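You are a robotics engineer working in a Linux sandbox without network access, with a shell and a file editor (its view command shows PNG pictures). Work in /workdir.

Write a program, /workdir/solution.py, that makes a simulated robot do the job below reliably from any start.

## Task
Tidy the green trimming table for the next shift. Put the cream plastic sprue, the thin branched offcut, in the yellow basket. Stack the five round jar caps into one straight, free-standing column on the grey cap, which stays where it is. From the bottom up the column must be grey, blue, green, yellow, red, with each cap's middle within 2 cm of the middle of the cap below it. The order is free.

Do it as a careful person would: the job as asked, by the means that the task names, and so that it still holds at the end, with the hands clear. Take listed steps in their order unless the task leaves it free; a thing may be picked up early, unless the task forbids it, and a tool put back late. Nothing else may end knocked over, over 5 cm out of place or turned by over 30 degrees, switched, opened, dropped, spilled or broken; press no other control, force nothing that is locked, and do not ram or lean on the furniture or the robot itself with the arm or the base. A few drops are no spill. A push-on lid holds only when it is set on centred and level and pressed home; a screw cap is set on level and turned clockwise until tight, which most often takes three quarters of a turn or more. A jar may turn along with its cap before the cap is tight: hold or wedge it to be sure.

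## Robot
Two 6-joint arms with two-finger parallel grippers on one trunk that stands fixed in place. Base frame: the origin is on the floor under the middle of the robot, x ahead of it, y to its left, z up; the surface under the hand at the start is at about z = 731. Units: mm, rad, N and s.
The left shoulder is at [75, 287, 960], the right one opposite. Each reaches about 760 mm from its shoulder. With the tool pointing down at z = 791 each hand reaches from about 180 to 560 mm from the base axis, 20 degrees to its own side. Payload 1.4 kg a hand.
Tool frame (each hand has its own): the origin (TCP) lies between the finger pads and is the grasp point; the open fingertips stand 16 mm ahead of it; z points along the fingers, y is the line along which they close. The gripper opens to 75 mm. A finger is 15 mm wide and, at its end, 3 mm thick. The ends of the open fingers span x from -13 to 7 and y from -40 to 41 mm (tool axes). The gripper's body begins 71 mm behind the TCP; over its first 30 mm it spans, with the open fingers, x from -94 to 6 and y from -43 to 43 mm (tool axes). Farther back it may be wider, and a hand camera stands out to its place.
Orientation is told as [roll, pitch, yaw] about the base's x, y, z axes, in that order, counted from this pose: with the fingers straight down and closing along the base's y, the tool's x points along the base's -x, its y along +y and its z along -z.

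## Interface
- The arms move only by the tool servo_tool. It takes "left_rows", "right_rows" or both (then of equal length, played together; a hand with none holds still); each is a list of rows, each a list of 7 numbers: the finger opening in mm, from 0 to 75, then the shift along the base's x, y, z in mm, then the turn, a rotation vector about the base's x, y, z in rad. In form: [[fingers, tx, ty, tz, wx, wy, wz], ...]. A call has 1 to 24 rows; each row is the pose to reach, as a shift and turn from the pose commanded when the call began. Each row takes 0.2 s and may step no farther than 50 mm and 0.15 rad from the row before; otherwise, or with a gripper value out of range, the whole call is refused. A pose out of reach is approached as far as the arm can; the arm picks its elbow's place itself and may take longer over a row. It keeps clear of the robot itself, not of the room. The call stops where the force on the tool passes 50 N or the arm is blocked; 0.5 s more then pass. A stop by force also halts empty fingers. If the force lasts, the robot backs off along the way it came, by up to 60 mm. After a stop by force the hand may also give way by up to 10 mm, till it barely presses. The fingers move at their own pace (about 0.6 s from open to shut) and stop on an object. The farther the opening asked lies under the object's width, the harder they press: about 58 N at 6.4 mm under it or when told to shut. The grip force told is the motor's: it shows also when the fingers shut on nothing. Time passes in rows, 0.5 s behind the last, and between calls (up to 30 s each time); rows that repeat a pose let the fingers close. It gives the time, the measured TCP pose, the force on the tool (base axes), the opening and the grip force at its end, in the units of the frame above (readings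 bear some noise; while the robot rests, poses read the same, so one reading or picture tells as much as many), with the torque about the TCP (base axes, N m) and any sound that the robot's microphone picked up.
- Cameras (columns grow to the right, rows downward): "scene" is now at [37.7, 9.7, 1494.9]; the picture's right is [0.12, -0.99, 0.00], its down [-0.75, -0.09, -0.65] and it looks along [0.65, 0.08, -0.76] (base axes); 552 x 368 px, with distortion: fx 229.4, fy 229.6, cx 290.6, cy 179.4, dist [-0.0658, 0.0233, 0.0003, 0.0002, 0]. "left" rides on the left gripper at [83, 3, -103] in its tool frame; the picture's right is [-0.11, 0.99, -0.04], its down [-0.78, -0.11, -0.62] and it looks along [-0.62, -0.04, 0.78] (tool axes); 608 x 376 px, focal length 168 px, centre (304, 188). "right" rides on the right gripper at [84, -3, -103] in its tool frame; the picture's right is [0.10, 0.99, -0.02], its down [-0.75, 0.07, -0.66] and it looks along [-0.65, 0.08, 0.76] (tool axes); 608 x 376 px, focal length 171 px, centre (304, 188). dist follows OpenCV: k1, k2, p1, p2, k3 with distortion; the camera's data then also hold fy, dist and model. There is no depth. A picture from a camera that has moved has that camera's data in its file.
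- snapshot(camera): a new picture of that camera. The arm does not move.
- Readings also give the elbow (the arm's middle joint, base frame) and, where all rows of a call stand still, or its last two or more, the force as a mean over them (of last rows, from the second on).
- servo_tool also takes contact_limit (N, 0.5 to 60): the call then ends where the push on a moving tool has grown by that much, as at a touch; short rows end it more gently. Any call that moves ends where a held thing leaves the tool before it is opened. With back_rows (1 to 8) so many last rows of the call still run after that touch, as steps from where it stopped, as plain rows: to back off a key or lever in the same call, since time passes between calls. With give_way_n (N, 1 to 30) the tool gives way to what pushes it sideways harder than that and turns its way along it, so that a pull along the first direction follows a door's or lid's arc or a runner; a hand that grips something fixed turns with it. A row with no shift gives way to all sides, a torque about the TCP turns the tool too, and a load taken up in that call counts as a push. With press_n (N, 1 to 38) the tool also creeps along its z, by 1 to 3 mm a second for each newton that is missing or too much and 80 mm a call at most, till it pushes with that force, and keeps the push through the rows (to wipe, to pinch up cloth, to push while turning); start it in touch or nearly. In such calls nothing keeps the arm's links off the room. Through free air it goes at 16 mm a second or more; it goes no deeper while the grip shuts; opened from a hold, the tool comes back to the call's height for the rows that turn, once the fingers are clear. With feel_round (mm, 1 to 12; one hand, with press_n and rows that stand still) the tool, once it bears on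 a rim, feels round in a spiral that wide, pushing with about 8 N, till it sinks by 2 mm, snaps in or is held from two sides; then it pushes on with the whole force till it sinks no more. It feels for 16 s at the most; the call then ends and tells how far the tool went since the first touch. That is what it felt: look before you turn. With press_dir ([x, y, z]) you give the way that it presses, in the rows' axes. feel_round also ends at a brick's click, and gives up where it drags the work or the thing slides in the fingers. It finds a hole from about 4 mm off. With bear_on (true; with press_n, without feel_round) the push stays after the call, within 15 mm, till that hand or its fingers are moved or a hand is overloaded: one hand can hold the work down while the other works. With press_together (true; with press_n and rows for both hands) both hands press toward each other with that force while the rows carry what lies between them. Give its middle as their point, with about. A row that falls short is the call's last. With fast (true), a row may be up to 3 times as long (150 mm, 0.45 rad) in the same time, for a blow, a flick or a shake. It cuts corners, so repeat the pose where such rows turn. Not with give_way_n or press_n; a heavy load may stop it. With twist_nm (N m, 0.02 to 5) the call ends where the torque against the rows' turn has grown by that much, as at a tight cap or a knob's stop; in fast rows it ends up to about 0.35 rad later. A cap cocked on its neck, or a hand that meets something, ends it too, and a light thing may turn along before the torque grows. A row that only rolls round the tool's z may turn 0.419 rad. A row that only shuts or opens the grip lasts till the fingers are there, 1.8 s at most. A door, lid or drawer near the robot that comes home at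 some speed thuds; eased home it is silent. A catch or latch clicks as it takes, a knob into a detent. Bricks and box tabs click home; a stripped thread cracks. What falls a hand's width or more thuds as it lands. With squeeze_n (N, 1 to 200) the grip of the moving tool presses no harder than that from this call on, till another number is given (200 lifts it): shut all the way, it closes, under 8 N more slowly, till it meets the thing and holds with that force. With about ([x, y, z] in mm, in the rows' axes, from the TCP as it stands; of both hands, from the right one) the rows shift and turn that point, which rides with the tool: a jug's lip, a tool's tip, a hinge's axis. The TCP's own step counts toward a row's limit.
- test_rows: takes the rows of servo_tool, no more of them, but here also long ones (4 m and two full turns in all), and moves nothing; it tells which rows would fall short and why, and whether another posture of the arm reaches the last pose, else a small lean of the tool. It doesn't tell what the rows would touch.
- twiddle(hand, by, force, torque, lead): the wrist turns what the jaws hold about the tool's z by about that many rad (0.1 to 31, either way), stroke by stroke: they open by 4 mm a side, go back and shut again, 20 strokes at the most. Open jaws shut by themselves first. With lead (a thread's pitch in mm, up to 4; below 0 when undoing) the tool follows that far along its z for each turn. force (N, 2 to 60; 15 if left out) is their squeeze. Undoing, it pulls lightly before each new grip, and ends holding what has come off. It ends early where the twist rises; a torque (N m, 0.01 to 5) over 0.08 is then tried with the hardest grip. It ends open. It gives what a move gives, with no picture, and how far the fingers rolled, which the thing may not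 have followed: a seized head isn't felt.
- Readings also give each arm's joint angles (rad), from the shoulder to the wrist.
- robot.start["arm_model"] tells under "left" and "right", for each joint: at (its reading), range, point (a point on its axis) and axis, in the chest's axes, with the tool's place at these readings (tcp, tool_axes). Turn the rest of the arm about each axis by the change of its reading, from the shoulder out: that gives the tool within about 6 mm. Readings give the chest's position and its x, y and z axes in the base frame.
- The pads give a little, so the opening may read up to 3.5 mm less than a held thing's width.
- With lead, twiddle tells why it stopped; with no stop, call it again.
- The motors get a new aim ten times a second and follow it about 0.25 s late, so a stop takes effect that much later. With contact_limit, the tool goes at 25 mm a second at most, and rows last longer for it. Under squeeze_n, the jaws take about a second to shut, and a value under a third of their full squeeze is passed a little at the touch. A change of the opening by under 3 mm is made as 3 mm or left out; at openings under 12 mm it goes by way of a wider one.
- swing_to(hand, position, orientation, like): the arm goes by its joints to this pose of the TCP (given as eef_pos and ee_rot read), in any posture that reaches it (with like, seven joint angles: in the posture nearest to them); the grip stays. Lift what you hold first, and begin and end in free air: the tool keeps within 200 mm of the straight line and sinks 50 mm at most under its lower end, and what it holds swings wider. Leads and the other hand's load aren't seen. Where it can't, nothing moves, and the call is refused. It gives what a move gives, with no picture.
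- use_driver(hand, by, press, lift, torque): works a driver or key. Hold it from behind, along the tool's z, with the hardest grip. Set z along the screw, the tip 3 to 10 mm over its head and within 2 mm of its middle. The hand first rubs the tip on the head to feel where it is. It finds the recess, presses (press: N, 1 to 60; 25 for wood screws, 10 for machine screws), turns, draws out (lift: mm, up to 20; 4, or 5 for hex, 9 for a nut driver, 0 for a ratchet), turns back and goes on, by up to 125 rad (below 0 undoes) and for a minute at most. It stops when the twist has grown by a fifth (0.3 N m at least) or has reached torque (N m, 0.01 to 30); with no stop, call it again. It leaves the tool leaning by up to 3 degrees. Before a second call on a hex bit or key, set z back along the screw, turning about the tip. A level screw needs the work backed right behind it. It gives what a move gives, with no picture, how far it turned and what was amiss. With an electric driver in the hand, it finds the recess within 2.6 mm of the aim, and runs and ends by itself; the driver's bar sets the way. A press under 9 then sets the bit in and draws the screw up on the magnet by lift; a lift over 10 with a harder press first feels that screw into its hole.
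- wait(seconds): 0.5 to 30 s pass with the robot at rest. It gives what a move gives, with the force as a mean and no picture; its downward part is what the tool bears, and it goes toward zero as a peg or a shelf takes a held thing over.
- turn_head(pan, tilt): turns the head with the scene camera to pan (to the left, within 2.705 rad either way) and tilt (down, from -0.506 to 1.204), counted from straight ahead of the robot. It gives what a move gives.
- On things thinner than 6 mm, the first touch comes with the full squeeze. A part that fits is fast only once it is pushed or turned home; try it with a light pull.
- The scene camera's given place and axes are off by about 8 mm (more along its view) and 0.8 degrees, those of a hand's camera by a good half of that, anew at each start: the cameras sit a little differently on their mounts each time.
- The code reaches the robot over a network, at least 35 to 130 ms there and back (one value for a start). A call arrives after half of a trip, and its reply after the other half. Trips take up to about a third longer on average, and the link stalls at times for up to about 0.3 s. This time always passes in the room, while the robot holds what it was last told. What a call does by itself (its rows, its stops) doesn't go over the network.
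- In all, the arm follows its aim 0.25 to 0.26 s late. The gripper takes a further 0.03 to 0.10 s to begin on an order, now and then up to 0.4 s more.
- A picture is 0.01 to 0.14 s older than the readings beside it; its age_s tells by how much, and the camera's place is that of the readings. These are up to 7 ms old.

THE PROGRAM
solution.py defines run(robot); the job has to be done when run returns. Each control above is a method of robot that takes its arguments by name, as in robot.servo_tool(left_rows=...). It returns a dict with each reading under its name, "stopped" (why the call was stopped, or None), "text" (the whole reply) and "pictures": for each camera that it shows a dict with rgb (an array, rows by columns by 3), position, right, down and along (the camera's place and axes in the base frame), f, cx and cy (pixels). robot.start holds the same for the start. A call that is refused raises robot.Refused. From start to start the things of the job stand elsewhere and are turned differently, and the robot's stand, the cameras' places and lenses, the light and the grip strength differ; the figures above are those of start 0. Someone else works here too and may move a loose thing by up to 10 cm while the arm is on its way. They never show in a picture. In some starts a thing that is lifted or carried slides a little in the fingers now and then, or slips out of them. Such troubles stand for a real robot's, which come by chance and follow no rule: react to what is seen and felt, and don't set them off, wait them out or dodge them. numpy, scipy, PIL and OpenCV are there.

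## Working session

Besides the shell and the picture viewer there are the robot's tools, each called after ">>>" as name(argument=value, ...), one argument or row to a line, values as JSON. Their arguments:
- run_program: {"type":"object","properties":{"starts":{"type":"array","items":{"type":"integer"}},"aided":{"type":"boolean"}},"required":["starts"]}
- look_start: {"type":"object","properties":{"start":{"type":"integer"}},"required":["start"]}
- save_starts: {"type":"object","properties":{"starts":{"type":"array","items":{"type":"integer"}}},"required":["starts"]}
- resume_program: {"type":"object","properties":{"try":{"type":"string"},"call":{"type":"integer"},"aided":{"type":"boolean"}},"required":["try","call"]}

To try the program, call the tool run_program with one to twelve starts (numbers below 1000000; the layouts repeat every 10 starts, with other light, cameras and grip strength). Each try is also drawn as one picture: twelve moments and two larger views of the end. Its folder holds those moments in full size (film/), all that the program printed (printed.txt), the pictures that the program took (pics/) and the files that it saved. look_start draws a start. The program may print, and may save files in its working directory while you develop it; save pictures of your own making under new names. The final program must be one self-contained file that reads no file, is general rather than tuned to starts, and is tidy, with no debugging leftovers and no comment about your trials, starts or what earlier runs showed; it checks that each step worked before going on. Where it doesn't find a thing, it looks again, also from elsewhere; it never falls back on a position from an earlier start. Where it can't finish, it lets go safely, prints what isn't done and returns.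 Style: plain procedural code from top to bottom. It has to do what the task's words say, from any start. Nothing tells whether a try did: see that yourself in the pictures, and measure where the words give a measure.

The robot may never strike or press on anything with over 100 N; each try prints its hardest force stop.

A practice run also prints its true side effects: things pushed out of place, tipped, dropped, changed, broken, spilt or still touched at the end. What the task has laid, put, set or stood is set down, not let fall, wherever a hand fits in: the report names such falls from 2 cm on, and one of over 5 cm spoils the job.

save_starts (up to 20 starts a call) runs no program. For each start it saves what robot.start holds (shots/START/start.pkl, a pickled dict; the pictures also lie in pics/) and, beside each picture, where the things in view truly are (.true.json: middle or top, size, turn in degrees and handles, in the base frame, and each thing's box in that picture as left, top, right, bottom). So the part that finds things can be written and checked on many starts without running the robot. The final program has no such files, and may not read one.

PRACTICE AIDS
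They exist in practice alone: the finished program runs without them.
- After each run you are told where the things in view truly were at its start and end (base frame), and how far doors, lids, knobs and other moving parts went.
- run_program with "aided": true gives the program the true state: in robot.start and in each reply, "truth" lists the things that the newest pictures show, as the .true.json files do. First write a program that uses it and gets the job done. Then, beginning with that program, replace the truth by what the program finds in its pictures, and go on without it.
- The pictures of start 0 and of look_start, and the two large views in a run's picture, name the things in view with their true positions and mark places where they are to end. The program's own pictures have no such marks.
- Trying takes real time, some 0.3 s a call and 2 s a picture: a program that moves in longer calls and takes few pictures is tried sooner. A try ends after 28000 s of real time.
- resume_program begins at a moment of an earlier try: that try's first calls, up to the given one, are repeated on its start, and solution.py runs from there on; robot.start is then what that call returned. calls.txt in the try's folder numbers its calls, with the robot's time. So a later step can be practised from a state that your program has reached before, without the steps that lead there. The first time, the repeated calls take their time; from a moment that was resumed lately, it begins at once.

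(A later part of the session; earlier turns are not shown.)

View /workdir/dev/m1.png

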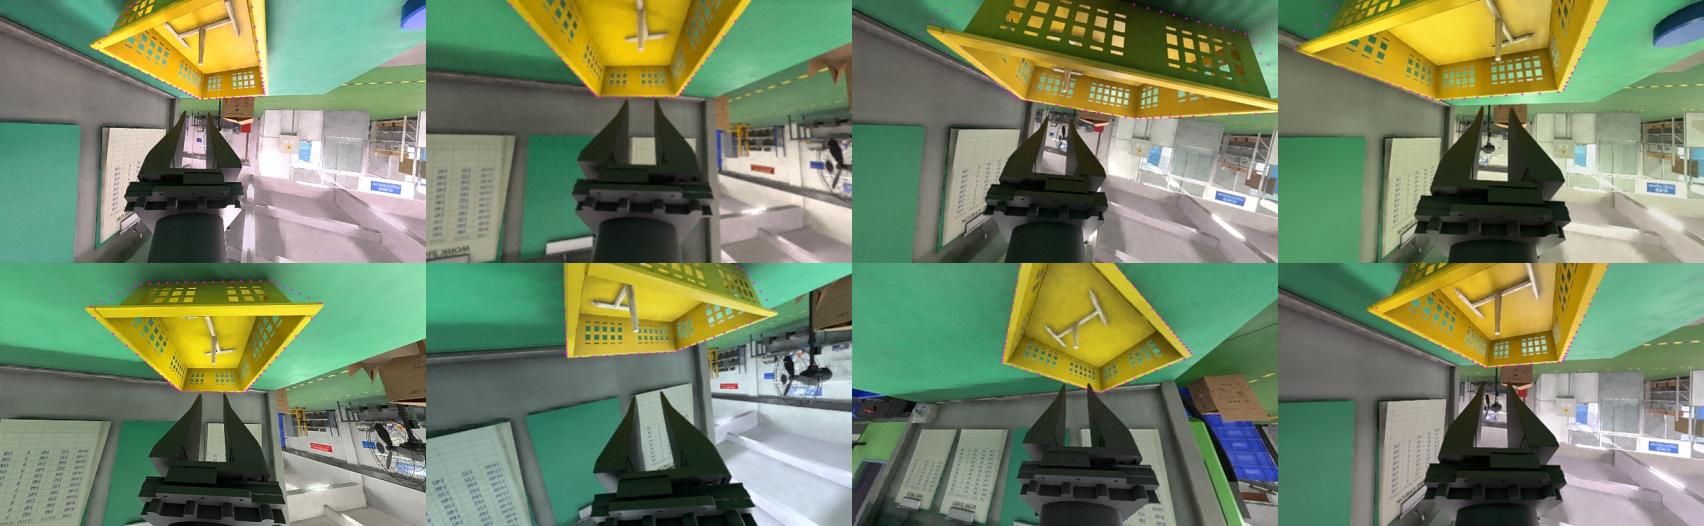

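```bash
cd /workdir/src && ls && cat build.sh && wc -l p*.py && cat p0_head.py p1_shapes.py
```

```text
build.sh
dbgdraw.py
ed.py
lag.py
moved.py
p0_head.py
p1_shapes.py
p2_vision.py
p3_plan.py
p4_motion.py
p5_look.py
p6_job.py
rel.py
rep.py
res.py
short.py
slides.py
t_b2.py
t_bask.py
t_caps.py
t_col.py
t_inb.py
t_lean.py
t_plan.py
t_self.py
t_spr0.py
t_spr1.py
t_spr2.py
t_spr3.py
t_spr4.py
t_survey.py
t_tint.py
zdebug.py
cd /workdir/src
if [ "$1" = final ]; then cat p?_*.py | grep -v '#DBG' > ../solution.py
else cat p?_*.py dbgdraw.py zdebug.py > ../solution.py; fi
python -m py_compile ../solution.py && wc -l ../solution.py; rm -rf ../__pycache__
   80 p0_head.py
   63 p1_shapes.py
  201 p2_vision.py
  148 p3_plan.py
   96 p4_motion.py
  106 p5_look.py
  247 p6_job.py
  941 total
"""Puts the sprue in the basket and stacks the jar caps on the grey one.

The head camera finds the things roughly. Before each grip and each release, the hand's own camera
measures them again from close by, relative to the fingers. Lengths are in mm, angles in rad.
"""
from itertools import combinations_with_replacement
from types import SimpleNamespace

import cv2
import numpy as np
from scipy import ndimage
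from scipy.optimize import least_squares
from scipy.spatial import cKDTree
from scipy.spatial.transform import Rotation

HANDS = ("left", "right")
COLUMN = ("grey", "blue", "green", "yellow", "red")
UP = np.array([0.0, 0.0, 1.0])
LEVEL = np.array([1.0, 1.0, 0.0])
FINGERS_DOWN = np.diag([-1.0, 1.0, -1.0])
SHOULDER = {"left": np.array([60.0, 300.0, 960.0]), "right": np.array([60.0, -300.0, 960.0])}
REST = {"left": np.array([290.0, 380.0, 150.0]), "right": np.array([290.0, -380.0, 150.0])}  # z above the table
LOOKOUT = {"left": np.array([360.0, 140.0, 180.0]), "right": np.array([360.0, -140.0, 180.0])}
BETWEEN_HANDS = np.array([460.0, 0.0, 0.0])
OPEN, SHUT = 75.0, 3.0
CAP_HEIGHT = 17.3
USUAL_SIZE = {"basket": (220, 164.5, 57), "sprue": (85, 49.5, 47.5), **dict.fromkeys(COLUMN, (45.2, 45.2, CAP_HEIGHT))}
HAND_CAMERA = np.array([90.0, 0.0, -112.0])
HAND_CORNERS = np.array([[113, 22, -130], [113, -22, -130], [6, 75, -71], [6, -75, -71], [-94, 75, -71], [-94, -75, -71]])
CHEST_FRONT = 156.0
SAG = 20.0
HEAD_LOOKS = ((0.0, 1.0), (0.3, 0.9), (-0.3, 1.1))
TILTS, BEST_TILT = np.radians(np.arange(0, 55, 2)), np.radians(20)
CAP_GRIP = SimpleNamespace(opening=68.0, force=20, widths=(37, 52), release=OPEN)
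SPRUE_GRIP = SimpleNamespace(opening=40.0, force=15, widths=(3.5, 12), release=26.0)


class Setback(Exception):
    """A step did not work; it is begun again after a fresh look at the table."""


# Geometry

def unit(vectors):
    return vectors / np.maximum(np.linalg.norm(vectors, axis=-1, keepdims=True), 1e-9)


def apart(first, second):
    """Distance as seen from above."""
    return np.linalg.norm((first - second) * LEVEL, axis=-1)


def turned(vector):
    return Rotation.from_rotvec(vector).as_matrix()


def turn_between(first_axes, second_axes):
    return Rotation.from_matrix(second_axes @ first_axes.T).as_rotvec()


def lattice(*ranges):
    """All combinations of the given values, one to a row."""
    return np.stack(np.meshgrid(*ranges, indexing="ij"), axis=-1).reshape(-1, len(ranges)).astype(float)


def disc(radius, step):
    steps = np.arange(-(radius // step), radius // step + 1) * step
    points = lattice(steps, steps, [0])
    return points[apart(points, 0) <= radius]


def ring(radius, height, count=40):
    angles = np.arange(count) * 2 * np.pi / count
    return np.stack([radius * np.cos(angles), radius * np.sin(angles), np.full(count, height)], axis=-1)


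def along(starts, ends, count):
    """Evenly spaced points on each of the lines from starts to ends."""
    return np.linspace(starts, ends, count).reshape(-1, 3)


# Shapes: a thing has a place (the middle of its foot), axes and a size; its points are in units of its size.

CAP_CORNERS = np.concatenate([ring(0.5, 0), ring(0.5, 0.88), ring(0.455, 1)])
SQUARE = np.array([[1, 1, 1], [-1, 1, 1], [-1, -1, 1], [1, -1, 1]])
BASKET_RIM, BASKET_NECK, BASKET_FOOT = SQUARE * [0.5, 0.5, 1], SQUARE * [0.465, 0.455, 1], SQUARE * [0.41, 0.38, 0]
BASKET_CORNERS = np.concatenate([BASKET_RIM, BASKET_RIM * [1, 1, 0.95], BASKET_FOOT])
SPRUE_RADII = np.array([[0.038], [0.033], [0.036], [0.036]])
SPRUE_LIMBS = np.array([[[0, 0, 0.2], [0, 0, 0.99]], [[-0.425, 0, 0.07], [0.425, 0, 0.07]],
                        *(lattice([end], [-0.44, 0.44], [0.075]) for end in (-0.465, 0.465))])
SPRUE_TIPS = np.array([[0, 0, 1.03], *lattice([-0.465, 0.465], [-0.55, 0.55], [0.075])])


def placed(thing, points):
    return thing.place + (points * thing.size) @ thing.axes.T


def changed(thing, **changes):
    return SimpleNamespace(**{**vars(thing), **changes})


def label(name):
    return f"the {name} cap" if name in COLUMN else f"the {name}"


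def convex_outline(view, thing):
    corners = BASKET_CORNERS if thing.name == "basket" else CAP_CORNERS
    pixels = project(view, placed(thing, corners)).astype(np.float32)
    hull = cv2.convexHull(pixels, returnPoints=False).ravel()
    return corners[np.stack([hull, np.roll(hull, -1)], axis=-1)]


def sprue_outline(view, sprue):
    limbs = placed(sprue, SPRUE_LIMBS)
    sight = limbs.mean(1) - view.eye
    radius = np.maximum(SPRUE_RADII * sprue.size[0], 1.5 * np.linalg.norm(sight[1]) / view.focal[0])
    aside = (radius * unit(np.cross(limbs[:, 1] - limbs[:, 0], sight)) @ sprue.axes / sprue.size)[:, None]
    flanks = [SPRUE_LIMBS + aside, SPRUE_LIMBS - aside]
    tips = [np.stack([flank.reshape(8, 3)[[1, 4, 5, 6, 7]], SPRUE_TIPS], axis=1) for flank in flanks]
    return np.concatenate(flanks + tips)


def fingers_outline(_view, _fingers):
    line = np.array([[-29.3, 37.5, -20], [-15.8, 37.5, 0], [-4, 37.5, 14], [5, 38, 16],
                     [5, 40.8, 16], [6, 43.1, 0], [6, 46.4, -15], [6, 53, -30]])
    segments = np.stack([line[:-1], line[1:]], axis=1)
    return np.concatenate([segments, segments * [1, -1, 1]])


def new_thing(name, place, size, axes=np.eye(3)):
    """A thing with its outline (line segments as seen in a view) and its body (a cloud of points)."""
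    if name == "sprue":
        outline, body = sprue_outline, along(SPRUE_LIMBS[:, 0], SPRUE_LIMBS[:, 1], 11)
    elif name == "basket":
        rim, neck, foot = (along(edge, np.roll(edge, 1, 0), 41) for edge in (BASKET_RIM, BASKET_NECK, BASKET_FOOT))
        outline, body = convex_outline, np.concatenate([rim, along(neck, foot, 10)])
    elif name == "fingers":
        outline, body = fingers_outline, lattice([-8, 0], [-39, 39], [-20, -10, 0])
    else:
        outline, body = convex_outline, np.concatenate([ring(r, h, 19) for r, h in lattice([0.15, 0.45], [0.1, 0.5, 0.9])])
    return SimpleNamespace(name=name, outline=outline, body=body, axes=axes,
                           place=np.array(place, float), size=np.array(size, float))
```

```bash
cd /workdir/src && cat p2_vision.py
```

```text
# Vision

def edge_map(lab):
    """The colour gradient's structure tensor, scaled so that each distinct edge has a strength of about 1."""
    down, right = np.gradient(ndimage.gaussian_filter(lab, (0.8, 0.8, 0)), axis=(0, 1))
    tensor = np.stack([(right * right).sum(-1), (right * down).sum(-1), (down * down).sum(-1)])
    return tensor / (ndimage.gaussian_filter(ndimage.maximum_filter(tensor[0] + tensor[2], 3), 1.0) + 6)


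def make_view(picture):
    lab = cv2.cvtColor(picture["rgb"].astype(np.float32) / 255, cv2.COLOR_RGB2Lab)
    return SimpleNamespace(
        eye=np.array(picture["position"], float), tcp=None,
        axes=np.array([picture["right"], picture["down"], picture["along"]], float),
        focal=np.array([picture["f"], picture.get("fy", picture["f"])]),
        centre=np.array([picture["cx"], picture["cy"]]) - 0.5, dist=picture.get("dist", np.zeros(5)),
        lab=lab, edges=edge_map(lab))


def project(view, points):
    local = (points - view.eye) @ view.axes.T
    x, y = np.moveaxis(local[..., :2] / np.maximum(local[..., 2:], 5.0), -1, 0)
    k1, k2, p1, p2, k3 = view.dist
    r2 = np.minimum(x * x + y * y, 3.0)
    radial = 1 + r2 * (k1 + r2 * (k2 + r2 * k3))
    bent = (x * radial + 2 * p1 * x * y + p2 * (r2 + 2 * x * x), y * radial + 2 * p2 * x * y + p1 * (r2 + 2 * y * y))
    return np.stack(bent, axis=-1) * view.focal + view.centre


def sample(image, pixels):
    return ndimage.map_coordinates(image, [pixels[..., 1], pixels[..., 0]], order=1)


def edge_strength(edges, pixels, normals):
    """How much more the colour changes along the normals than across them."""
    xx, xy, yy = (sample(layer, pixels) for layer in edges)
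    x, y = normals[..., 0], normals[..., 1]
    across = xx * x * x + 2 * xy * x * y + yy * y * y
    return np.maximum(np.sqrt(abs(across)) - np.sqrt(abs(xx + yy - across)), 0)


def all_round(support):
    """A mean of an outline's support that is low where a whole stretch of it has none."""
    stretches = ndimage.uniform_filter1d(support, support.shape[-1] // 5, mode="wrap")
    return np.exp(np.log(stretches + 0.01).mean(-1))


def tint(view, name):
    """For each pixel, how well its colour suits the named thing, from 0 to 1."""
    light, a, b = np.moveaxis(view.lab, -1, 0)
    thin_and_pale = ndimage.white_tophat(a - 0.3 * abs(b), 7 if view.tcp is None else 19) - 6
    a, b = np.array([a, b]) * 70 / (light + 20)
    blue, red, yellow = -b - 13, a - 0.5 * abs(b) - 7, np.minimum(b + 0.9 * a, b - 2 * a) - 17
    dull, greenness = -np.maximum.reduce([blue, red, yellow]), -a - 11
    excess = {
        "blue": blue, "red": red, "yellow": yellow, "basket": yellow + 3, "fingers": 40 - light,
        "table": np.minimum(dull, greenness),
        "green": np.minimum(dull, np.maximum(greenness, 1)),
        "grey": np.minimum(dull, np.maximum(-greenness, 0)),
        "sprue": np.minimum(thin_and_pale, dull + 25)}[name]
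    if name in COLUMN and view.tcp is not None:
        glare = np.minimum.reduce([light - 50, a + 8, dull])
        excess = np.maximum(excess, np.minimum(glare, 2))
    return np.clip(0.5 + excess / 8, 0, 1)


def colour_match(view, colours, thing, shifts):
    points = placed(thing, thing.body[np.linspace(0, len(thing.body) - 1, 30).astype(int)])
    return sample(colours, project(view, points + shifts[..., None, :])).mean(-1)


def outline_points(view, thing, count):
    """Points spread evenly over the visible outline, each paired with a second one just beside it."""
    segments = thing.outline(view, thing)
    ends = project(view, placed(thing, segments))
    lengths = np.r_[0, np.cumsum(np.minimum(np.linalg.norm(ends[:, 1] - ends[:, 0], axis=-1), 400))]
    marks = np.interp((np.arange(count) + 0.5) / count * lengths[-1], lengths, np.arange(len(lengths)))
    first, second = np.moveaxis(segments[marks.astype(int)], 1, 0)
    pairs = np.stack([first + (marks % 1 + more)[:, None] * (second - first) for more in (0, 0.01)])
    pixels = project(view, placed(thing, pairs[0]))
    return pairs[:, np.all((pixels > 3) & (pixels < np.array(view.lab.shape[1::-1]) - 4), axis=-1)]


def pixels_and_normals(view, points, neighbours):
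    pixels = project(view, points)
    return pixels, unit(project(view, neighbours) - pixels)[..., ::-1] * [1, -1]


def search(view, guesses, shifts):
    """The guess, moved by one of the shifts, whose colour and outline suit the picture best."""
    colours, best, best_score = tint(view, guesses[0].name), guesses[0], 0.0
    for guess in guesses:
        scores = colour_match(view, colours, guess, shifts)
        likely, scores = shifts[scores > 0.4], scores[scores > 0.4]
        points, neighbours = placed(guess, outline_points(view, guess, 48))
        if len(points) >= 16 and len(likely):
            pixels, normals = pixels_and_normals(view, points + likely[:, None], neighbours + likely[:, None])
            scores = scores ** 2 * all_round(edge_strength(view.edges, pixels, normals))
            if scores.max() > best_score:
                best, best_score = changed(guess, place=guess.place + likely[scores.argmax()]), scores.max()
    return best


def refine(view, guess, shift, lean=0.0, yaw=0.0, scale=0.0, window=3.0):
    """Fits a thing's outline to the picture's edges, and rates the fit with a quality from 0 to 1.

    shift, lean, yaw and scale say how unsure the guess is.
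    """
    spread = np.array([*shift, lean, lean, yaw, scale])

    def varied(values):
        change = values * spread
        return changed(guess, place=guess.place + change[:3], axes=turned(change[3:6]) @ guess.axes,
                       size=guess.size * (1 + change[6]))

    def misfit(values):
        return np.sum((project(view, placed(varied(values), pairs[0])) - targets) * normals, axis=-1)

    values = np.zeros(7)
    for width in np.geomspace(window, 1.2, 7):
        pairs = outline_points(view, varied(values), 120)
        if pairs.shape[1] < 40:
            return changed(guess, quality=0.0)
        pixels, normals = pixels_and_normals(view, *placed(varied(values), pairs))
        steps = np.linspace(-2 * width, 2 * width, 61)
        profile = edge_strength(view.edges, pixels[:, None] + steps[:, None] * normals[:, None], normals[:, None])
        peaks = profile * (profile >= ndimage.maximum_filter1d(profile, 5, mode="constant", cval=np.inf))
        nearest = (np.sqrt(peaks) * np.exp(-0.5 * (steps / width) ** 2)).argmax(1)
        clear = peaks[np.arange(len(nearest)), nearest]
        targets = pixels + steps[nearest, None] * normals
        weights = clear / np.sqrt(1 + (2 * steps[nearest] / width) ** 2)
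        values = least_squares(lambda trial: np.r_[weights * misfit(trial), trial], values, method="lm").x
    found = varied(values)
    support = all_round(clear * np.exp(-0.5 * misfit(values) ** 2))
    return changed(found, quality=support * colour_match(view, tint(view, found.name), found, np.zeros(3)))


def outer_edges(view, name):
    """The view without the edges that mislead: those within the basket, and the shadows of the sprue's thin limbs."""
    if name == "basket":
        within = ndimage.binary_erosion(ndimage.binary_fill_holes(tint(view, name) > 0.5), iterations=3)
        return changed(view, edges=view.edges * ~within)
    if name == "sprue":
        return changed(view, edges=edge_map(view.lab[..., 1:]))
    return view


def find_on_table(view, name, height, taken=()):
    """Searches the whole view for a thing with green around it, away from the taken places; None if not there."""
    view, size = outer_edges(view, name), np.array(USUAL_SIZE[name])
    step = 6 if name == "basket" else 3
    xs, ys = np.arange(140, 960, step), np.arange(-560, 560, step)
    spots = lattice(xs, ys, [height])
    pixels = project(view, spots + 8 * UP)
    green = sample(tint(view, "table"), pixels).reshape(len(xs), len(ys))
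    likely = ndimage.uniform_filter(green, int(2.2 * size[0] / step)).ravel() > 0.4
    likely &= sample(ndimage.uniform_filter(tint(view, name), 9), pixels) > (0.1 if name == "sprue" else 0.4)
    for place in taken:
        likely &= apart(spots, place) > 25
    middle = np.median(spots[likely], axis=0) if likely.any() else spots[0]
    variants = [(0, 1)] if name in COLUMN else lattice(np.arange(24) * np.pi / 24, [0.94, 1, 1.06])
    guesses = [new_thing(name, middle, size * scale, turned(yaw * UP)) for yaw, scale in variants]
    found = refine(view, search(view, guesses, spots[likely] - middle), (20, 20, 0), yaw=0.1, scale=0.05, window=2.0)
    note("survey", name, found.place, found.size[0], "q", found.quality * 100) #DBG
    if found.quality < {"sprue": 0.24, "green": 0.32}.get(name, 0.41):
        return None
    return changed(found, size=size) if name in COLUMN else found


def find_near(view, thing, radius, depth, lean):
    """Searches a hand's view within radius beside and depth above or below a thing's place; None if not there."""
    view = outer_edges(view, thing.name)
    yaws = [0] if thing.name in COLUMN else [-0.1, -0.05, 0, 0.05, 0.1]
    guesses = [changed(thing, place=thing.place + height * UP, axes=turned(yaw * UP) @ thing.axes)
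               for yaw, height in lattice(yaws, np.linspace(-depth, depth, 2 * int(depth / 4) + 1))]
    guess = search(view, guesses, disc(radius, 1.7))
    found = refine(view, guess, (20, 20, 10), lean=lean, yaw=0.1, window=5.0 if thing.name == "basket" else 3.0)
    note("sight", thing.name, found.place, "off", found.place - thing.place, "lean", np.degrees(found.axes[:2, 2]), "q", found.quality * 100); keep(view, [found]) #DBG
    return found if found.quality > (0.3 if thing.name in COLUMN else 0.18) else None


def holds_sprue(view, basket):
    """Whether something thin and not yellow lies on the part of the basket's floor that is in sight."""
    floor = lattice(np.linspace(-0.36, 0.36, 60), np.linspace(-0.32, 0.32, 40), [0.05])
    eye = (view.eye - basket.place) @ basket.axes / basket.size
    in_sight = abs(floor + (eye - floor) / eye[2])[:, :2].max(1) < 0.43
    pale = sample(ndimage.black_tophat(view.lab[..., 2], 11), project(view, placed(basket, floor[in_sight])))
    note("in basket", np.mean(pale > 13) * 100) #DBG
    return np.mean(pale > 13) > 0.015


def mount_error(view, tcp, axes):
    """How far, in tool axes, the open fingers appear from where the camera's data put them."""
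    fingers, sight = new_thing("fingers", tcp, (1, 1, 1), axes), unit(tcp - view.eye)
    guesses = [changed(fingers, place=tcp + depth * sight) for depth in range(-12, 13, 3)]
    guess = search(view, guesses, disc(15, 0.7) @ view.axes)
    found = refine(view, guess, (5, 5, 5), lean=0.006, yaw=0.006)
    view.q = found.quality #DBG
    return (found.place - tcp) @ axes if found.quality > 0.4 else None
```

```bash
cd /workdir/src && cat p3_plan.py p4_motion.py
```

```text
# Reach and room

def tool_axes(yaw, tilt):
    """Fingers down and closing level, with their tips tilted outward in the direction yaw."""
    yaw, tilt = np.broadcast_arrays(yaw, tilt)
    turns = Rotation.from_euler("ZY", np.stack([yaw.ravel(), -tilt.ravel()], axis=-1)).as_matrix()
    return turns.reshape(yaw.shape + (3, 3)) @ FINGERS_DOWN


def bearing(hand, point):
    offset = point - SHOULDER[hand]
    return np.arctan2(offset[..., 1], offset[..., 0])


def reach_margin(job, hand, place, axes):
    """Roughly how many mm a tool pose lies within the arm's length and joint ranges and clear of the chest."""
    axes = axes @ job.lean[hand].T
    wrist = place + axes @ [-44.0, 0.0, -166.3] - SHOULDER[hand]
    outward = unit(wrist * LEVEL)
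    pitch = np.arctan2(np.sum(axes[..., 2] * outward, -1), -axes[..., 2, 2])
    ahead, above = apart(wrist, 0) - 20 - 74 * np.sin(pitch), wrist[..., 2] + 74 * np.cos(pitch)
    span = np.hypot(ahead, above)
    bend = np.arccos(np.clip((span ** 2 + 252.2 ** 2 - 264 ** 2) / (2 * span * 252.2), -1, 1))
    wrist_pitch = np.pi / 2 - pitch + np.arctan2(above, ahead) - bend - 0.24
    across = outward * np.cos(pitch)[..., None] + UP * np.sin(pitch)[..., None]
    roll = np.arccos(np.clip(-np.sum(axes[..., 0] * across, -1), -1, 1))
    chest = place[..., 0] + (axes[..., 0, :] @ HAND_CORNERS.T).min(-1) - CHEST_FRONT
    return np.minimum.reduce([512 - span, ahead - 110, 150 * (1.5 - abs(wrist_pitch)), 150 * (1.9 - roll), chest])


def hand_points(width, load=None):
    """Points on the fingers, the gripper's body, its camera and its load, in tool axes."""
    depths = [-71, -62, -52, -40, -20, 0, 16]
    z, back, outer, side = lattice(np.linspace(-71, 16, 12), np.linspace(0, 1, 4), [0, 1], [-1, 1]).T
    x = 6 - back * np.interp(z, depths, [100, 100, 70, 54, 35, 22, 11])
    y = side * (width / 2 + outer * np.interp(z, depths, [36, 36, 27, 19, 11, 6, 3]))
    body = lattice([-44, 6], np.linspace(-50, 50, 7), [-71, -90, -110])
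    camera = lattice(np.linspace(0, 104, 9), [-14, 0, 14], [-98, -124])
    return np.concatenate([np.stack([x, y, z], axis=-1), body, camera] + ([placed(load, load.body)] if load else []))


def surveyed(job, name):
    if name not in job.things:
        raise Setback(f"{label(name)} is not to be seen")
    return job.things[name]


def expected(job, hand, name):
    """A surveyed thing, moved to where this hand's readings will have it."""
    thing = surveyed(job, name)
    return changed(thing, place=thing.place + job.offset.get(hand, 0))


def obstacles(job, hand, without=()):
    """The surveyed things as a cloud of points that also fills the space beneath them."""
    things = [expected(job, hand, name) for name in job.things if name not in without]
    points = np.concatenate([placed(thing, thing.body) for thing in things] + [np.zeros((1, 3))])
    return cKDTree(np.concatenate([points - drop * UP for drop in range(0, 70, 12)]))


def room(cloud, places, axes, points):
    """For each tool pose, the smallest gap between the tool's points and the cloud, up to 30 mm."""
    moved = places[..., None, :] + points @ np.swapaxes(axes, -1, -2)
    return np.minimum(cloud.query(moved, distance_upper_bound=30)[0].min(-1), 30)


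def grip_point(thing, axes):
    """Where the TCP must be to take the sprue by its stalk or a cap by its wall."""
    height, back = (0.84 * thing.size[2], 3) if thing.name == "sprue" else (19, 9)
    return thing.place + height * UP - back * axes[..., 2] * LEVEL


def hover_point(thing, axes):
    return grip_point(thing, axes) + 25 * UP - 45 * axes[..., 2]


def grip_options(job, hand, thing, cloud):
    """For each tilt, the best tool axes at a thing and their merit, which is -inf out of reach."""
    yaws = np.radians(np.arange(-70, 71, 10))
    axes = tool_axes(bearing(hand, thing.place) + yaws, TILTS[:, None])
    places = grip_point(thing, axes)
    reach = reach_margin(job, hand, np.array([places, places + 60 * UP, hover_point(thing, axes)]), axes[None]).min(0)
    reach = np.minimum(reach, (places + axes @ HAND_CAMERA)[..., 2] - thing.place[2] - 30)
    gap = room(cloud, places, axes, hand_points(grip_of(thing).opening))
    merit = np.where(reach > 0, 0.7 * np.minimum(reach, 20) + 2 * np.minimum(gap, 18) - 8 * abs(yaws), -np.inf)
    return axes[np.arange(len(TILTS)), merit.argmax(1)], merit.max(1)


def best_grip(job, hand, thing, tilt):
    """The best tool axes at a thing, with about the given tilt; None if it is out of reach."""
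    options, merit = grip_options(job, hand, thing, obstacles(job, hand, [thing.name]))
    return options[(merit - 25 * abs(TILTS - tilt)).argmax()] if merit.max() > -np.inf else None


def plan_carry(job, name, goals):
    """The hand, and its axes at both ends, that best bring a thing level to one of the goals; None if none can."""
    best = None
    for hand in HANDS:
        thing = expected(job, hand, name)
        pick_axes, pick_merit = grip_options(job, hand, thing, obstacles(job, hand, [name]))
        for goal in goals + job.offset.get(hand, 0):
            beneath = [other for other in job.things if apart(expected(job, hand, other).place, goal) < 1]
            cloud = obstacles(job, hand, [name, *beneath])
            put_axes, put_merit = grip_options(job, hand, changed(thing, place=goal), cloud)
            merit = pick_merit + put_merit - 25 * abs(TILTS - BEST_TILT)
            if merit.max() > (best.merit if best else -np.inf):
                tilt = merit.argmax()
                best = SimpleNamespace(hand=hand, goal=goal, pick=pick_axes[tilt], put=put_axes[tilt], merit=merit[tilt])
    return best


def free_spots(job, name):
    """Spots with room for the named thing. They lie between places where things have stood, and so on the table."""
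    spots = np.mean(list(combinations_with_replacement(job.first_places.values(), 4)), axis=1)
    spots = spots * LEVEL + job.table * UP
    points = np.concatenate([placed(thing, thing.body) for thing in job.things.values()])
    spots = spots[apart(spots[:, None], points).min(1) > USUAL_SIZE[name][0] / 2 + 27]
    spots = spots[apart(spots, surveyed(job, "basket").place) > 100]
    return spots[np.argsort(apart(spots, BETWEEN_HANDS))[:6]]


def plan_drop(job, hand, sprue, basket):
    """The tool pose that brings the held sprue lowest into the basket with the most room and reach to spare."""
    yaw, tilt = lattice(np.radians([-24, -12, -6, 0, 6, 12, 24]), np.radians(np.arange(10, 71, 2))).T
    axes = tool_axes(bearing(hand, basket.place) + yaw, tilt)
    limbs = placed(sprue, sprue.body) @ np.swapaxes(axes, 1, 2)
    landed = 7 - limbs[..., 2].min(1)
    lowest = np.maximum(landed, 30 - (axes @ HAND_CAMERA)[:, 2])
    spread = (limbs @ basket.axes)[..., :2]

    x, y, lift, turn = lattice(np.arange(-75, 76, 5), np.arange(-50, 51, 5), [0, 8, 16], np.arange(len(axes))).T
    turn, spots = turn.astype(int), np.stack([x, y], axis=-1)
    places = basket.place + spots @ basket.axes.T[:2] + (lowest[turn] + lift)[:, None] * UP
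    extent = np.maximum(spots + spread.max(1)[turn], -spots - spread.min(1)[turn]) + 3
    inside = ((BASKET_NECK[0] * basket.size)[:2] - extent).min(1)
    fall = (places - basket.place + (axes @ placed(sprue, 0.2 * UP))[turn])[:, 2] - 0.2 * sprue.size[2] - 3
    reach = np.minimum(*(reach_margin(job, hand, places + height * UP, axes[turn]) for height in (0, 65)))
    merit = 14 * np.log(np.clip(inside, 1, 30)) + 4 * np.log(np.clip(reach, 1, 20)) - 0.022 * fall ** 2 - 8 * abs(yaw[turn])
    options = np.flatnonzero((reach > 0) & (inside > 5) & (fall < 42))
    options = options[np.argsort(-merit[options])][:6000]
    gap = room(obstacles(job, hand, ["sprue"]), places[options], axes[turn[options]], hand_points(SPRUE_GRIP.release))
    if not np.any(gap > 7):
        raise Setback("no place in the basket is within reach")
    best = options[np.where(gap > 7, merit[options] + 14 * np.log(np.clip(gap, 1, 22)), -np.inf).argmax()]
    note("drop", "gap", gap[options == best][0], "inside", inside[best], "reach", reach[best], "fall", fall[best], "air", (lowest - landed)[turn[best]] + lift[best], "tilt", np.degrees(tilt[turn[best]]), "yaw", np.degrees(yaw[turn[best]]), np.flatnonzero(options == best)[0], len(options)) #DBG
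    return places[best], axes[turn[best]]


# Motion

def read_pose(job, hand):
    turn = Rotation.from_euler("xyz", job.reading[hand + "_ee_rot"]).as_matrix()
    return np.array(job.reading[hand + "_eef_pos"], float), turn @ FINGERS_DOWN


def pose(job, hand):
    """The tool's place and axes, with the lean that its camera has shown."""
    place, axes = read_pose(job, hand)
    return place, axes @ job.lean[hand]


def opening(job, hand):
    return job.reading[hand + "_opening"]


def path(hand, start, end, shares):
    """Places and axes between two poses, on a way that swings round the shoulder."""
    ends = np.array([start[0], end[0]])
    radius, angle, height = (np.interp(shares, [0, 1], values)
                             for values in (apart(ends, SHOULDER[hand]), bearing(hand, ends), ends[:, 2]))
    places = SHOULDER[hand] * LEVEL + np.stack([radius * np.cos(angle), radius * np.sin(angle), height], axis=-1)
    return places, turned(np.outer(shares, turn_between(start[1], end[1]))) @ start[1]


def move(job, hand, place, axes=None, step=28.0):
    """Commands a move that begins and ends gently."""
    start = job.aim[hand]
    end = (place, start[1] if axes is None else axes @ job.lean[hand].T)
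    length = 10 * np.linalg.norm(np.diff(path(hand, start, end, np.linspace(0, 1, 11))[0], axis=0), axis=-1).max()
    rows_needed = max(length / step, np.linalg.norm(turn_between(start[1], end[1])) / 0.09)
    calls = int(rows_needed / 23) + 1
    eased = np.r_[(1 - np.cos(np.linspace(0, np.pi, int(rows_needed / calls) + 2)[1:])) / 2, 1]
    for call in range(calls):
        places, turns = path(hand, start, end, (call + eased) / calls)
        rows = np.c_[np.full(len(eased), job.fingers[hand]), places - job.aim[hand][0], turn_between(job.aim[hand][1], turns)]
        job.reading = job.robot.servo_tool(**{hand + "_rows": rows.tolist()})
        cut_short = job.reading["stopped"] or "out of reach" in job.reading["text"]
        job.aim[hand] = read_pose(job, hand) if cut_short else (places[-1], turns[-1])
        if cut_short: note("SHORT", job.aim[hand][0] - places[-1]) #DBG
        if job.reading["stopped"]:
            raise Setback(job.reading["stopped"])
        if np.linalg.norm(job.aim[hand][0] - places[-1]) > 30:
            raise Setback(f"the {hand} hand does not reach its aim")


def rise(job, hand, height):
    move(job, hand, job.aim[hand][0] + height * UP, step=10.0)


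def travel(job, hand, place, axes):
    """Moves to a pose, high enough over the things on the way to clear them though the arm sags."""
    places, turns = path(hand, (job.aim[hand][0], pose(job, hand)[1]), (place, axes), np.linspace(0, 1, 50))
    cloud, points, lift = obstacles(job, hand), hand_points(opening(job, hand), job.load), 0
    while room(cloud, places + (lift - SAG) * UP, turns, points).min() < 28:
        lift += 6
    if lift:
        note("lift", lift) #DBG
        rise(job, hand, lift)
        move(job, hand, place + lift * UP, axes)
    move(job, hand, place, axes)


def lower(job, hand, place):
    """Goes down onto a place in ever shorter steps; returns how far above it the tool stopped.

    The arm is soft, so a touch shows as a command that sinks while the tool does not. Friction in the joints
    does the same for a while, so the farther from the place, the more of it is needed to count as a touch.
    """
    track = []
    while True:
        aim, here = job.aim[hand][0], pose(job, hand)[0]
        height = here[2] - place[2]
        track.append((aim[2], height))
        pushed = max(level for level, earlier in track if earlier < height + 1.2) - aim[2]
        note("   lower", place - here, "lag", here[2] - aim[2], "pushed", pushed) #DBG
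        if height < 1.8 or pushed > min(2 * height - 4, 20) or here[2] - aim[2] > 28:
            return height
        sideways = (0.7 if pushed < 2 else 0.3) * (place - here) * LEVEL
        move(job, hand, aim + sideways - np.clip(0.4 * (height - 6), 2, 15) * UP, step=6.0)


def set_fingers(job, hand, width, **squeeze):
    job.fingers[hand] = width
    job.reading = job.robot.servo_tool(**{hand + "_rows": [[width, 0, 0, 0, 0, 0, 0]] * 4}, **squeeze)


def rest(job, hand):
    """Takes a hand out of the head camera's way, low enough to keep the arm under the table's lamp."""
    place = REST[hand] + job.table * UP
    if np.linalg.norm(job.aim[hand][0] - place) > 40:
        job.fingers[hand] = OPEN
        travel(job, hand, place, tool_axes(bearing(hand, place), 0.0))
```

```bash
cd /workdir/src && cat p5_look.py p6_job.py
```

```text
# Looking

def hand_view(job, hand):
    """A hand's picture, corrected for the camera's seat on the gripper and for the tool's lean."""
    picture = job.robot.snapshot(camera=hand)["pictures"][hand]
    view = make_view(picture)
    view.rgb = picture["rgb"] #DBG
    view.tcp, axes = read_pose(job, hand)
    if job.fingers[hand] == OPEN and len(job.mount[hand]) < 5:
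        error = mount_error(view, view.tcp, axes)
        note("mount", error, view.q * 100) #DBG
        job.mount[hand] += [] if error is None else [error]
    seat = axes @ np.median(job.mount[hand] or [np.zeros(3)], axis=0)
    lean = axes @ job.lean[hand] @ axes.T
    return changed(view, eye=view.tcp + lean @ (view.eye - seat - view.tcp), axes=view.axes @ lean.T)


def head_view(job, pan, tilt):
    job.reading = job.robot.turn_head(pan=pan, tilt=tilt)
    picture = job.robot.snapshot(camera="scene")["pictures"]["scene"]
    return changed(make_view(picture), rgb=picture["rgb"]) #DBG
    return make_view(picture)


def sight(job, hand, view, thing, radius, depth):
    """Measures a thing in a hand's view. Unless it plainly lies askew, a lean that it shows is the tool's."""
    calibrated = hand in job.offset
    found = find_near(view, thing, radius, depth, lean=0.02 if calibrated else 0.05)
    if found is None:
        raise Setback(f"the {hand} hand does not see {label(thing.name)} where it was")
    lean = np.cross(found.axes[:, 2], UP)
    if np.linalg.norm(lean) > (0.08 if calibrated else 0.18):
        return found
    if thing.name in COLUMN:
        job.lean[hand] = job.lean[hand] @ turned(lean @ pose(job, hand)[1])
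    return changed(found, place=view.tcp + turned(lean) @ (found.place - view.tcp), axes=turned(lean) @ found.axes)


def table_views(job):
    """Yields views of the whole table: first the head's, then each hand's from above."""
    for pan, tilt in HEAD_LOOKS:
        yield head_view(job, pan, tilt)
    for hand in HANDS:
        place, offset = LOOKOUT[hand] + job.table * UP, job.offset.get(hand, 0)
        move(job, hand, place, tool_axes(bearing(hand, place), 0.1))
        view = hand_view(job, hand)
        rest(job, hand)
        yield changed(view, eye=view.eye - offset, tcp=view.tcp - offset)


def find_column(job, view):
    """The caps of the column. Its top is the cap whose whole face shows over the column's foot."""
    for level, name in enumerate(COLUMN[:job.built + 1]):
        top = find_on_table(view, name, job.table + level * CAP_HEIGHT)
        if top and (level == job.built - 1 or apart(top.place, job.foot) < 28):
            return {cap: changed(top, name=cap, place=top.place - (level - below) * CAP_HEIGHT * UP)
                    for below, cap in enumerate(COLUMN[:level + 1])}
    return {}


def survey(job):
    """Finds the column, the basket and the loose things, looking from elsewhere while one of them is missing."""
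    job.things, job.sprue_stowed = {}, False
    for view in table_views(job):
        if "grey" not in job.things:
            column = find_column(job, view)
            job.things.update(column)
            job.built = len(column) or job.built
        for name in ("basket", *COLUMN[job.built:], "sprue"):
            taken = [job.things[cap].place for cap in COLUMN if cap in job.things]
            thing = job.things.get(name) or find_on_table(view, name, job.table, taken)
            if thing:
                job.things[name] = thing
        job.first_places = {name: thing.place for name, thing in job.things.items()} | job.first_places
        if "basket" in job.things and "sprue" not in job.things:
            job.sprue_stowed = job.sprue_stowed or holds_sprue(view, job.things["basket"])
        if len(job.things) + job.sprue_stowed >= len(USUAL_SIZE):
            return


def calibrate(job, hand):
    """Looks at a cap from ever closer, to learn the table's height and how this hand's readings are off."""
    caps = [job.things[name] for name in COLUMN[job.built:] if name in job.things]
    cap = before = min(caps or [surveyed(job, COLUMN[job.built - 1])],
                       key=lambda cap: abs(apart(cap.place, SHOULDER[hand]) - 500) + 200 * (cap.name == "green"))
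    for distance, radius, depth in ((120, 85, 70), (50, 20, 20), (15, 8, 8)):
        axes = best_grip(job, hand, cap, BEST_TILT)
        if axes is None:
            break
        place = cap.place + 50 * UP - distance * axes[:, 2]
        while room(obstacles(job, hand, [cap.name]), place - cap.place + before.place, axes, hand_points(OPEN)) < 20:
            place = place + 5 * UP
        move(job, hand, place, axes)
        cap = sight(job, hand, hand_view(job, hand), cap, radius, depth)
    if not job.offset:
        job.table += cap.place[2] - before.place[2]
    rise(job, hand, 70)
    rest(job, hand)
    survey(job)
    after = surveyed(job, cap.name)
    if apart(after.place, before.place) > 10 + abs(after.place[2] - before.place[2]):
        raise Setback(f"{label(cap.name)} has been moved")
    job.offset[hand] = cap.place - after.place
    note("offset", hand, job.offset[hand], "lean", np.degrees(Rotation.from_matrix(job.lean[hand]).as_rotvec())) #DBG


# Handling

def grip_of(thing):
    return SPRUE_GRIP if thing.name == "sprue" else CAP_GRIP


def in_tool_axes(job, hand, thing):
    place, axes = pose(job, hand)
    return changed(thing, place=(thing.place - place) @ axes, axes=axes.T @ thing.axes)


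def check_hold(job, hand):
    note("hold", opening(job, hand)) #DBG
    if opening(job, hand) < SHUT:
        name, job.load = job.load.name, None
        raise Setback(f"{label(name)} has slipped out of the fingers")


def measure_load(job, hand, view):
    """Finds how the held thing now sits in the fingers."""
    check_hold(job, hand)
    place, axes = pose(job, hand)
    guess = changed(job.load, place=place + axes @ job.load.place, axes=axes @ job.load.axes)
    found = find_near(view, guess, 10, 8, lean=0.05)
    if found:
        job.load = in_tool_axes(job, hand, found)
    note("load", job.load.place) #DBG


def approach(job, hand, name, axes):
    """Brings the hand over a surveyed thing and returns that thing as measured from there."""
    thing = expected(job, hand, name)
    travel(job, hand, hover_point(thing, axes), axes)
    thing = sight(job, hand, hand_view(job, hand), thing, 30, 16)
    move(job, hand, grip_point(thing, axes) + 28 * UP - 14 * axes[:, 2], axes)
    return sight(job, hand, hand_view(job, hand), thing, 10, 8)


def pick_up(job, hand, thing):
    grip, axes = grip_of(thing), pose(job, hand)[1]
    set_fingers(job, hand, grip.opening)
    if lower(job, hand, grip_point(thing, axes)) > 7:
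        raise Setback(f"something is in the way at {label(thing.name)}")
    set_fingers(job, hand, 0.0, squeeze_n=grip.force)
    if not grip.widths[0] < opening(job, hand) < grip.widths[1]:
        set_fingers(job, hand, grip.opening)
        raise Setback(f"the fingers have missed {label(thing.name)}")
    job.load = in_tool_axes(job, hand, thing)
    note("picked", job.load.place) #DBG
    job.load.place[1] = 0
    job.things.pop(thing.name, None)
    rise(job, hand, 32)
    check_hold(job, hand)


def let_go(job, hand, height):
    check_hold(job, hand)
    set_fingers(job, hand, grip_of(job.load).release)
    job.load = None
    rise(job, hand, height)


def set_down(job, hand, spot, axes):
    """Sets the held thing on a spot of the table."""
    place = spot - axes @ job.load.place
    travel(job, hand, place + 35 * UP, axes)
    check_hold(job, hand)
    lower(job, hand, place - 6 * UP)
    let_go(job, hand, 50)


def set_on_column(job, hand, base, axes):
    """Sets the held cap on the column's top cap; returns both as they were then seen."""
    def seat():
        return base.place + CAP_HEIGHT * UP - axes @ job.load.place

    stand_off = 48 * UP + 10 * unit(-axes[:, 0] * LEVEL)
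    travel(job, hand, seat() + stand_off + 8 * UP, axes)
    check_hold(job, hand)
    base = sight(job, hand, hand_view(job, hand), base, 25, 12)
    move(job, hand, seat() + stand_off, axes)
    view = hand_view(job, hand)
    measure_load(job, hand, view)
    base = sight(job, hand, view, base, 8, 4)
    cap = changed(job.load, place=base.place + CAP_HEIGHT * UP, axes=np.eye(3))
    if lower(job, hand, seat()) > 10:
        raise Setback("something is in the way at the column")
    let_go(job, hand, 45)
    job.things[cap.name] = changed(cap, place=cap.place - job.offset[hand])
    return base, sight(job, hand, hand_view(job, hand), cap, 20, 4)


def set_in_basket(job, hand, tilt):
    """Measures the basket from its near side and sets the held sprue down in it."""
    basket = expected(job, hand, "basket")
    lookout = basket.place + 120 * unit((SHOULDER[hand] - basket.place) * LEVEL) + (basket.size[2] + 75) * UP
    travel(job, hand, lookout, tool_axes(bearing(hand, lookout), tilt - 0.05))
    view = hand_view(job, hand)
    measure_load(job, hand, view)
    basket = sight(job, hand, view, basket, 30, 16)
    job.things["basket"] = changed(basket, place=basket.place - job.offset[hand])
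    place, axes = plan_drop(job, hand, job.load, basket)
    travel(job, hand, place + (basket.size[2] + 20) * UP, axes)
    check_hold(job, hand)
    if lower(job, hand, place) > 15:
        raise Setback("something is in the way at the basket")
    let_go(job, hand, 90)
    keep(hand_view(job, hand), [basket]) #DBG


def clear_hands(job):
    """Leaves both hands empty and at rest; a thing that is still held is set down on its safe spot."""
    for hand in HANDS:
        if job.aim[hand][0][2] < job.table + 100:
            rise(job, hand, 50)
    if job.load and opening(job, job.safe_spot[0]) > SHUT:
        set_down(job, *job.safe_spot)
    job.load = None
    for hand in HANDS:
        rest(job, hand)


# The job

def put_aside(job, name):
    """Moves a thing to a free spot that both hands reach."""
    plan = plan_carry(job, name, free_spots(job, name))
    if plan is None:
        raise Setback(f"{label(name)} is out of reach")
    note("aside", name, plan.hand, plan.goal, "tilt", np.degrees(np.arccos(-plan.pick[2, 2])), plan.merit) #DBG
    if plan.hand not in job.offset:
        calibrate(job, plan.hand)
        return
    job.safe_spot = (plan.hand, plan.goal, plan.put)
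    pick_up(job, plan.hand, approach(job, plan.hand, name, plan.pick))
    if name in COLUMN[:job.built]:
        job.built -= 1
    set_down(job, *job.safe_spot)


def stack_cap(job, name, top):
    """Puts a cap on the column, and seats it anew while it is off the middle."""
    plan = plan_carry(job, name, top.place[None] + CAP_HEIGHT * UP)
    if plan is None:
        put_aside(job, name)
        return
    hand = plan.hand
    note("plan", name, hand, "tilt", np.degrees(np.arccos(-plan.pick[2, 2])), plan.merit) #DBG
    if hand not in job.offset:
        calibrate(job, hand)
        return
    cap, base = approach(job, hand, name, plan.pick), expected(job, hand, top.name)
    job.safe_spot = (hand, cap.place, plan.pick)
    for tolerance in (8, 10, 12):
        pick_up(job, hand, cap)
        base, cap = set_on_column(job, hand, base, plan.put)
        note("seated", cap.place - base.place) #DBG
        if apart(cap.place, base.place) < tolerance:
            job.built = job.centred = job.built + 1
            return


def column_step(job):
    """Adds a cap to the column, or takes off one that does not sit well; True once the column stands complete."""
    top = surveyed(job, COLUMN[job.built - 1])
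    job.centred = min(job.centred, job.built)
    if job.built == 1:
        job.foot = top.place
    note("column", job.built, job.centred, apart(top.place, job.foot)) #DBG
    if job.centred < job.built or apart(top.place, job.foot) > 7 + 3 * job.built:
        put_aside(job, top.name)
    elif job.built < len(COLUMN):
        stack_cap(job, COLUMN[job.built], top)
    else:
        return True
    return False


def sprue_step(job):
    """Takes the sprue to the basket, or first to where the hand nearer the basket reaches it; True once it is in."""
    if job.sprue_stowed and "sprue" not in job.things:
        return True
    to_basket = {hand: apart(expected(job, hand, "basket").place, SHOULDER[hand]) - 45 for hand in HANDS}
    far = {hand: max(to_basket[hand], apart(expected(job, hand, "sprue").place, SHOULDER[hand]) + 20) for hand in HANDS}
    hand = min(HANDS, key=far.get)
    tilt = np.interp(far[hand], [480, 650], np.radians([25, 50]))
    axes = best_grip(job, hand, expected(job, hand, "sprue"), tilt)
    note("sprue", hand, far[hand], np.degrees(tilt), axes is not None and np.degrees(np.arccos(-axes[2, 2]))) #DBG
    if hand not in job.offset:
        calibrate(job, hand)
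    elif axes is None or far[hand] > max(700, min(to_basket.values())):
        put_aside(job, "sprue")
    else:
        sprue = approach(job, hand, "sprue", axes)
        job.safe_spot = (hand, sprue.place, axes)
        pick_up(job, hand, sprue)
        set_in_basket(job, hand, tilt)
    return False


def persist(job, step, rounds):
    """Looks at the table and takes a step, again and again, till the step finds its part of the job done."""
    setbacks_in_a_row = 0
    for _ in range(rounds):
        try:
            clear_hands(job)
            survey(job)
            if step(job):
                return True
            setbacks_in_a_row = 0
        except (Setback, job.robot.Refused) as setback:
            print(f"Looking again: {setback}")
            note("SETBACK", setback) #DBG
            setbacks_in_a_row += 1
            if setbacks_in_a_row >= 3 and not job.load:
                job.offset, job.lean = {}, dict.fromkeys(HANDS, np.eye(3))
    return False


def run(robot):
    job = SimpleNamespace(
        robot=robot,
        reading=robot.start,
        fingers=dict.fromkeys(HANDS, OPEN),    # the commanded openings
        aim={},                                # the commanded poses
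        lean=dict.fromkeys(HANDS, np.eye(3)),  # how each tool is turned from its reading
        mount={hand: [] for hand in HANDS},    # measurements of how each camera sits on its gripper
        offset={},                             # from places as the head sees them to places as each hand does
        table=735.0,                           # the table's height, a guess till a hand has measured it
        things={},                             # what the last survey found
        first_places={},                       # where the things were first seen
        sprue_stowed=False,
        foot=np.zeros(3),                      # where the grey cap was last seen
        built=1,                               # the number of caps in the column
        centred=1,                             # how many of them a hand has seen to be centred
        load=None,                             # the held thing, in tool axes
        safe_spot=None)                        # the hand, spot and axes for setting it down after a setback
    job.aim = {hand: read_pose(job, hand) for hand in HANDS}
    if not persist(job, sprue_step, 10):
        print("Not done: the sprue is not in the basket.")
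    if not persist(job, column_step, 24):
        print(f"Not done: only {job.centred} of the {len(COLUMN)} caps are stacked.")
    try:
        clear_hands(job)
    except (Setback, robot.Refused) as setback:
        print(f"Not done: the hands are not clear, since {setback}.")
```

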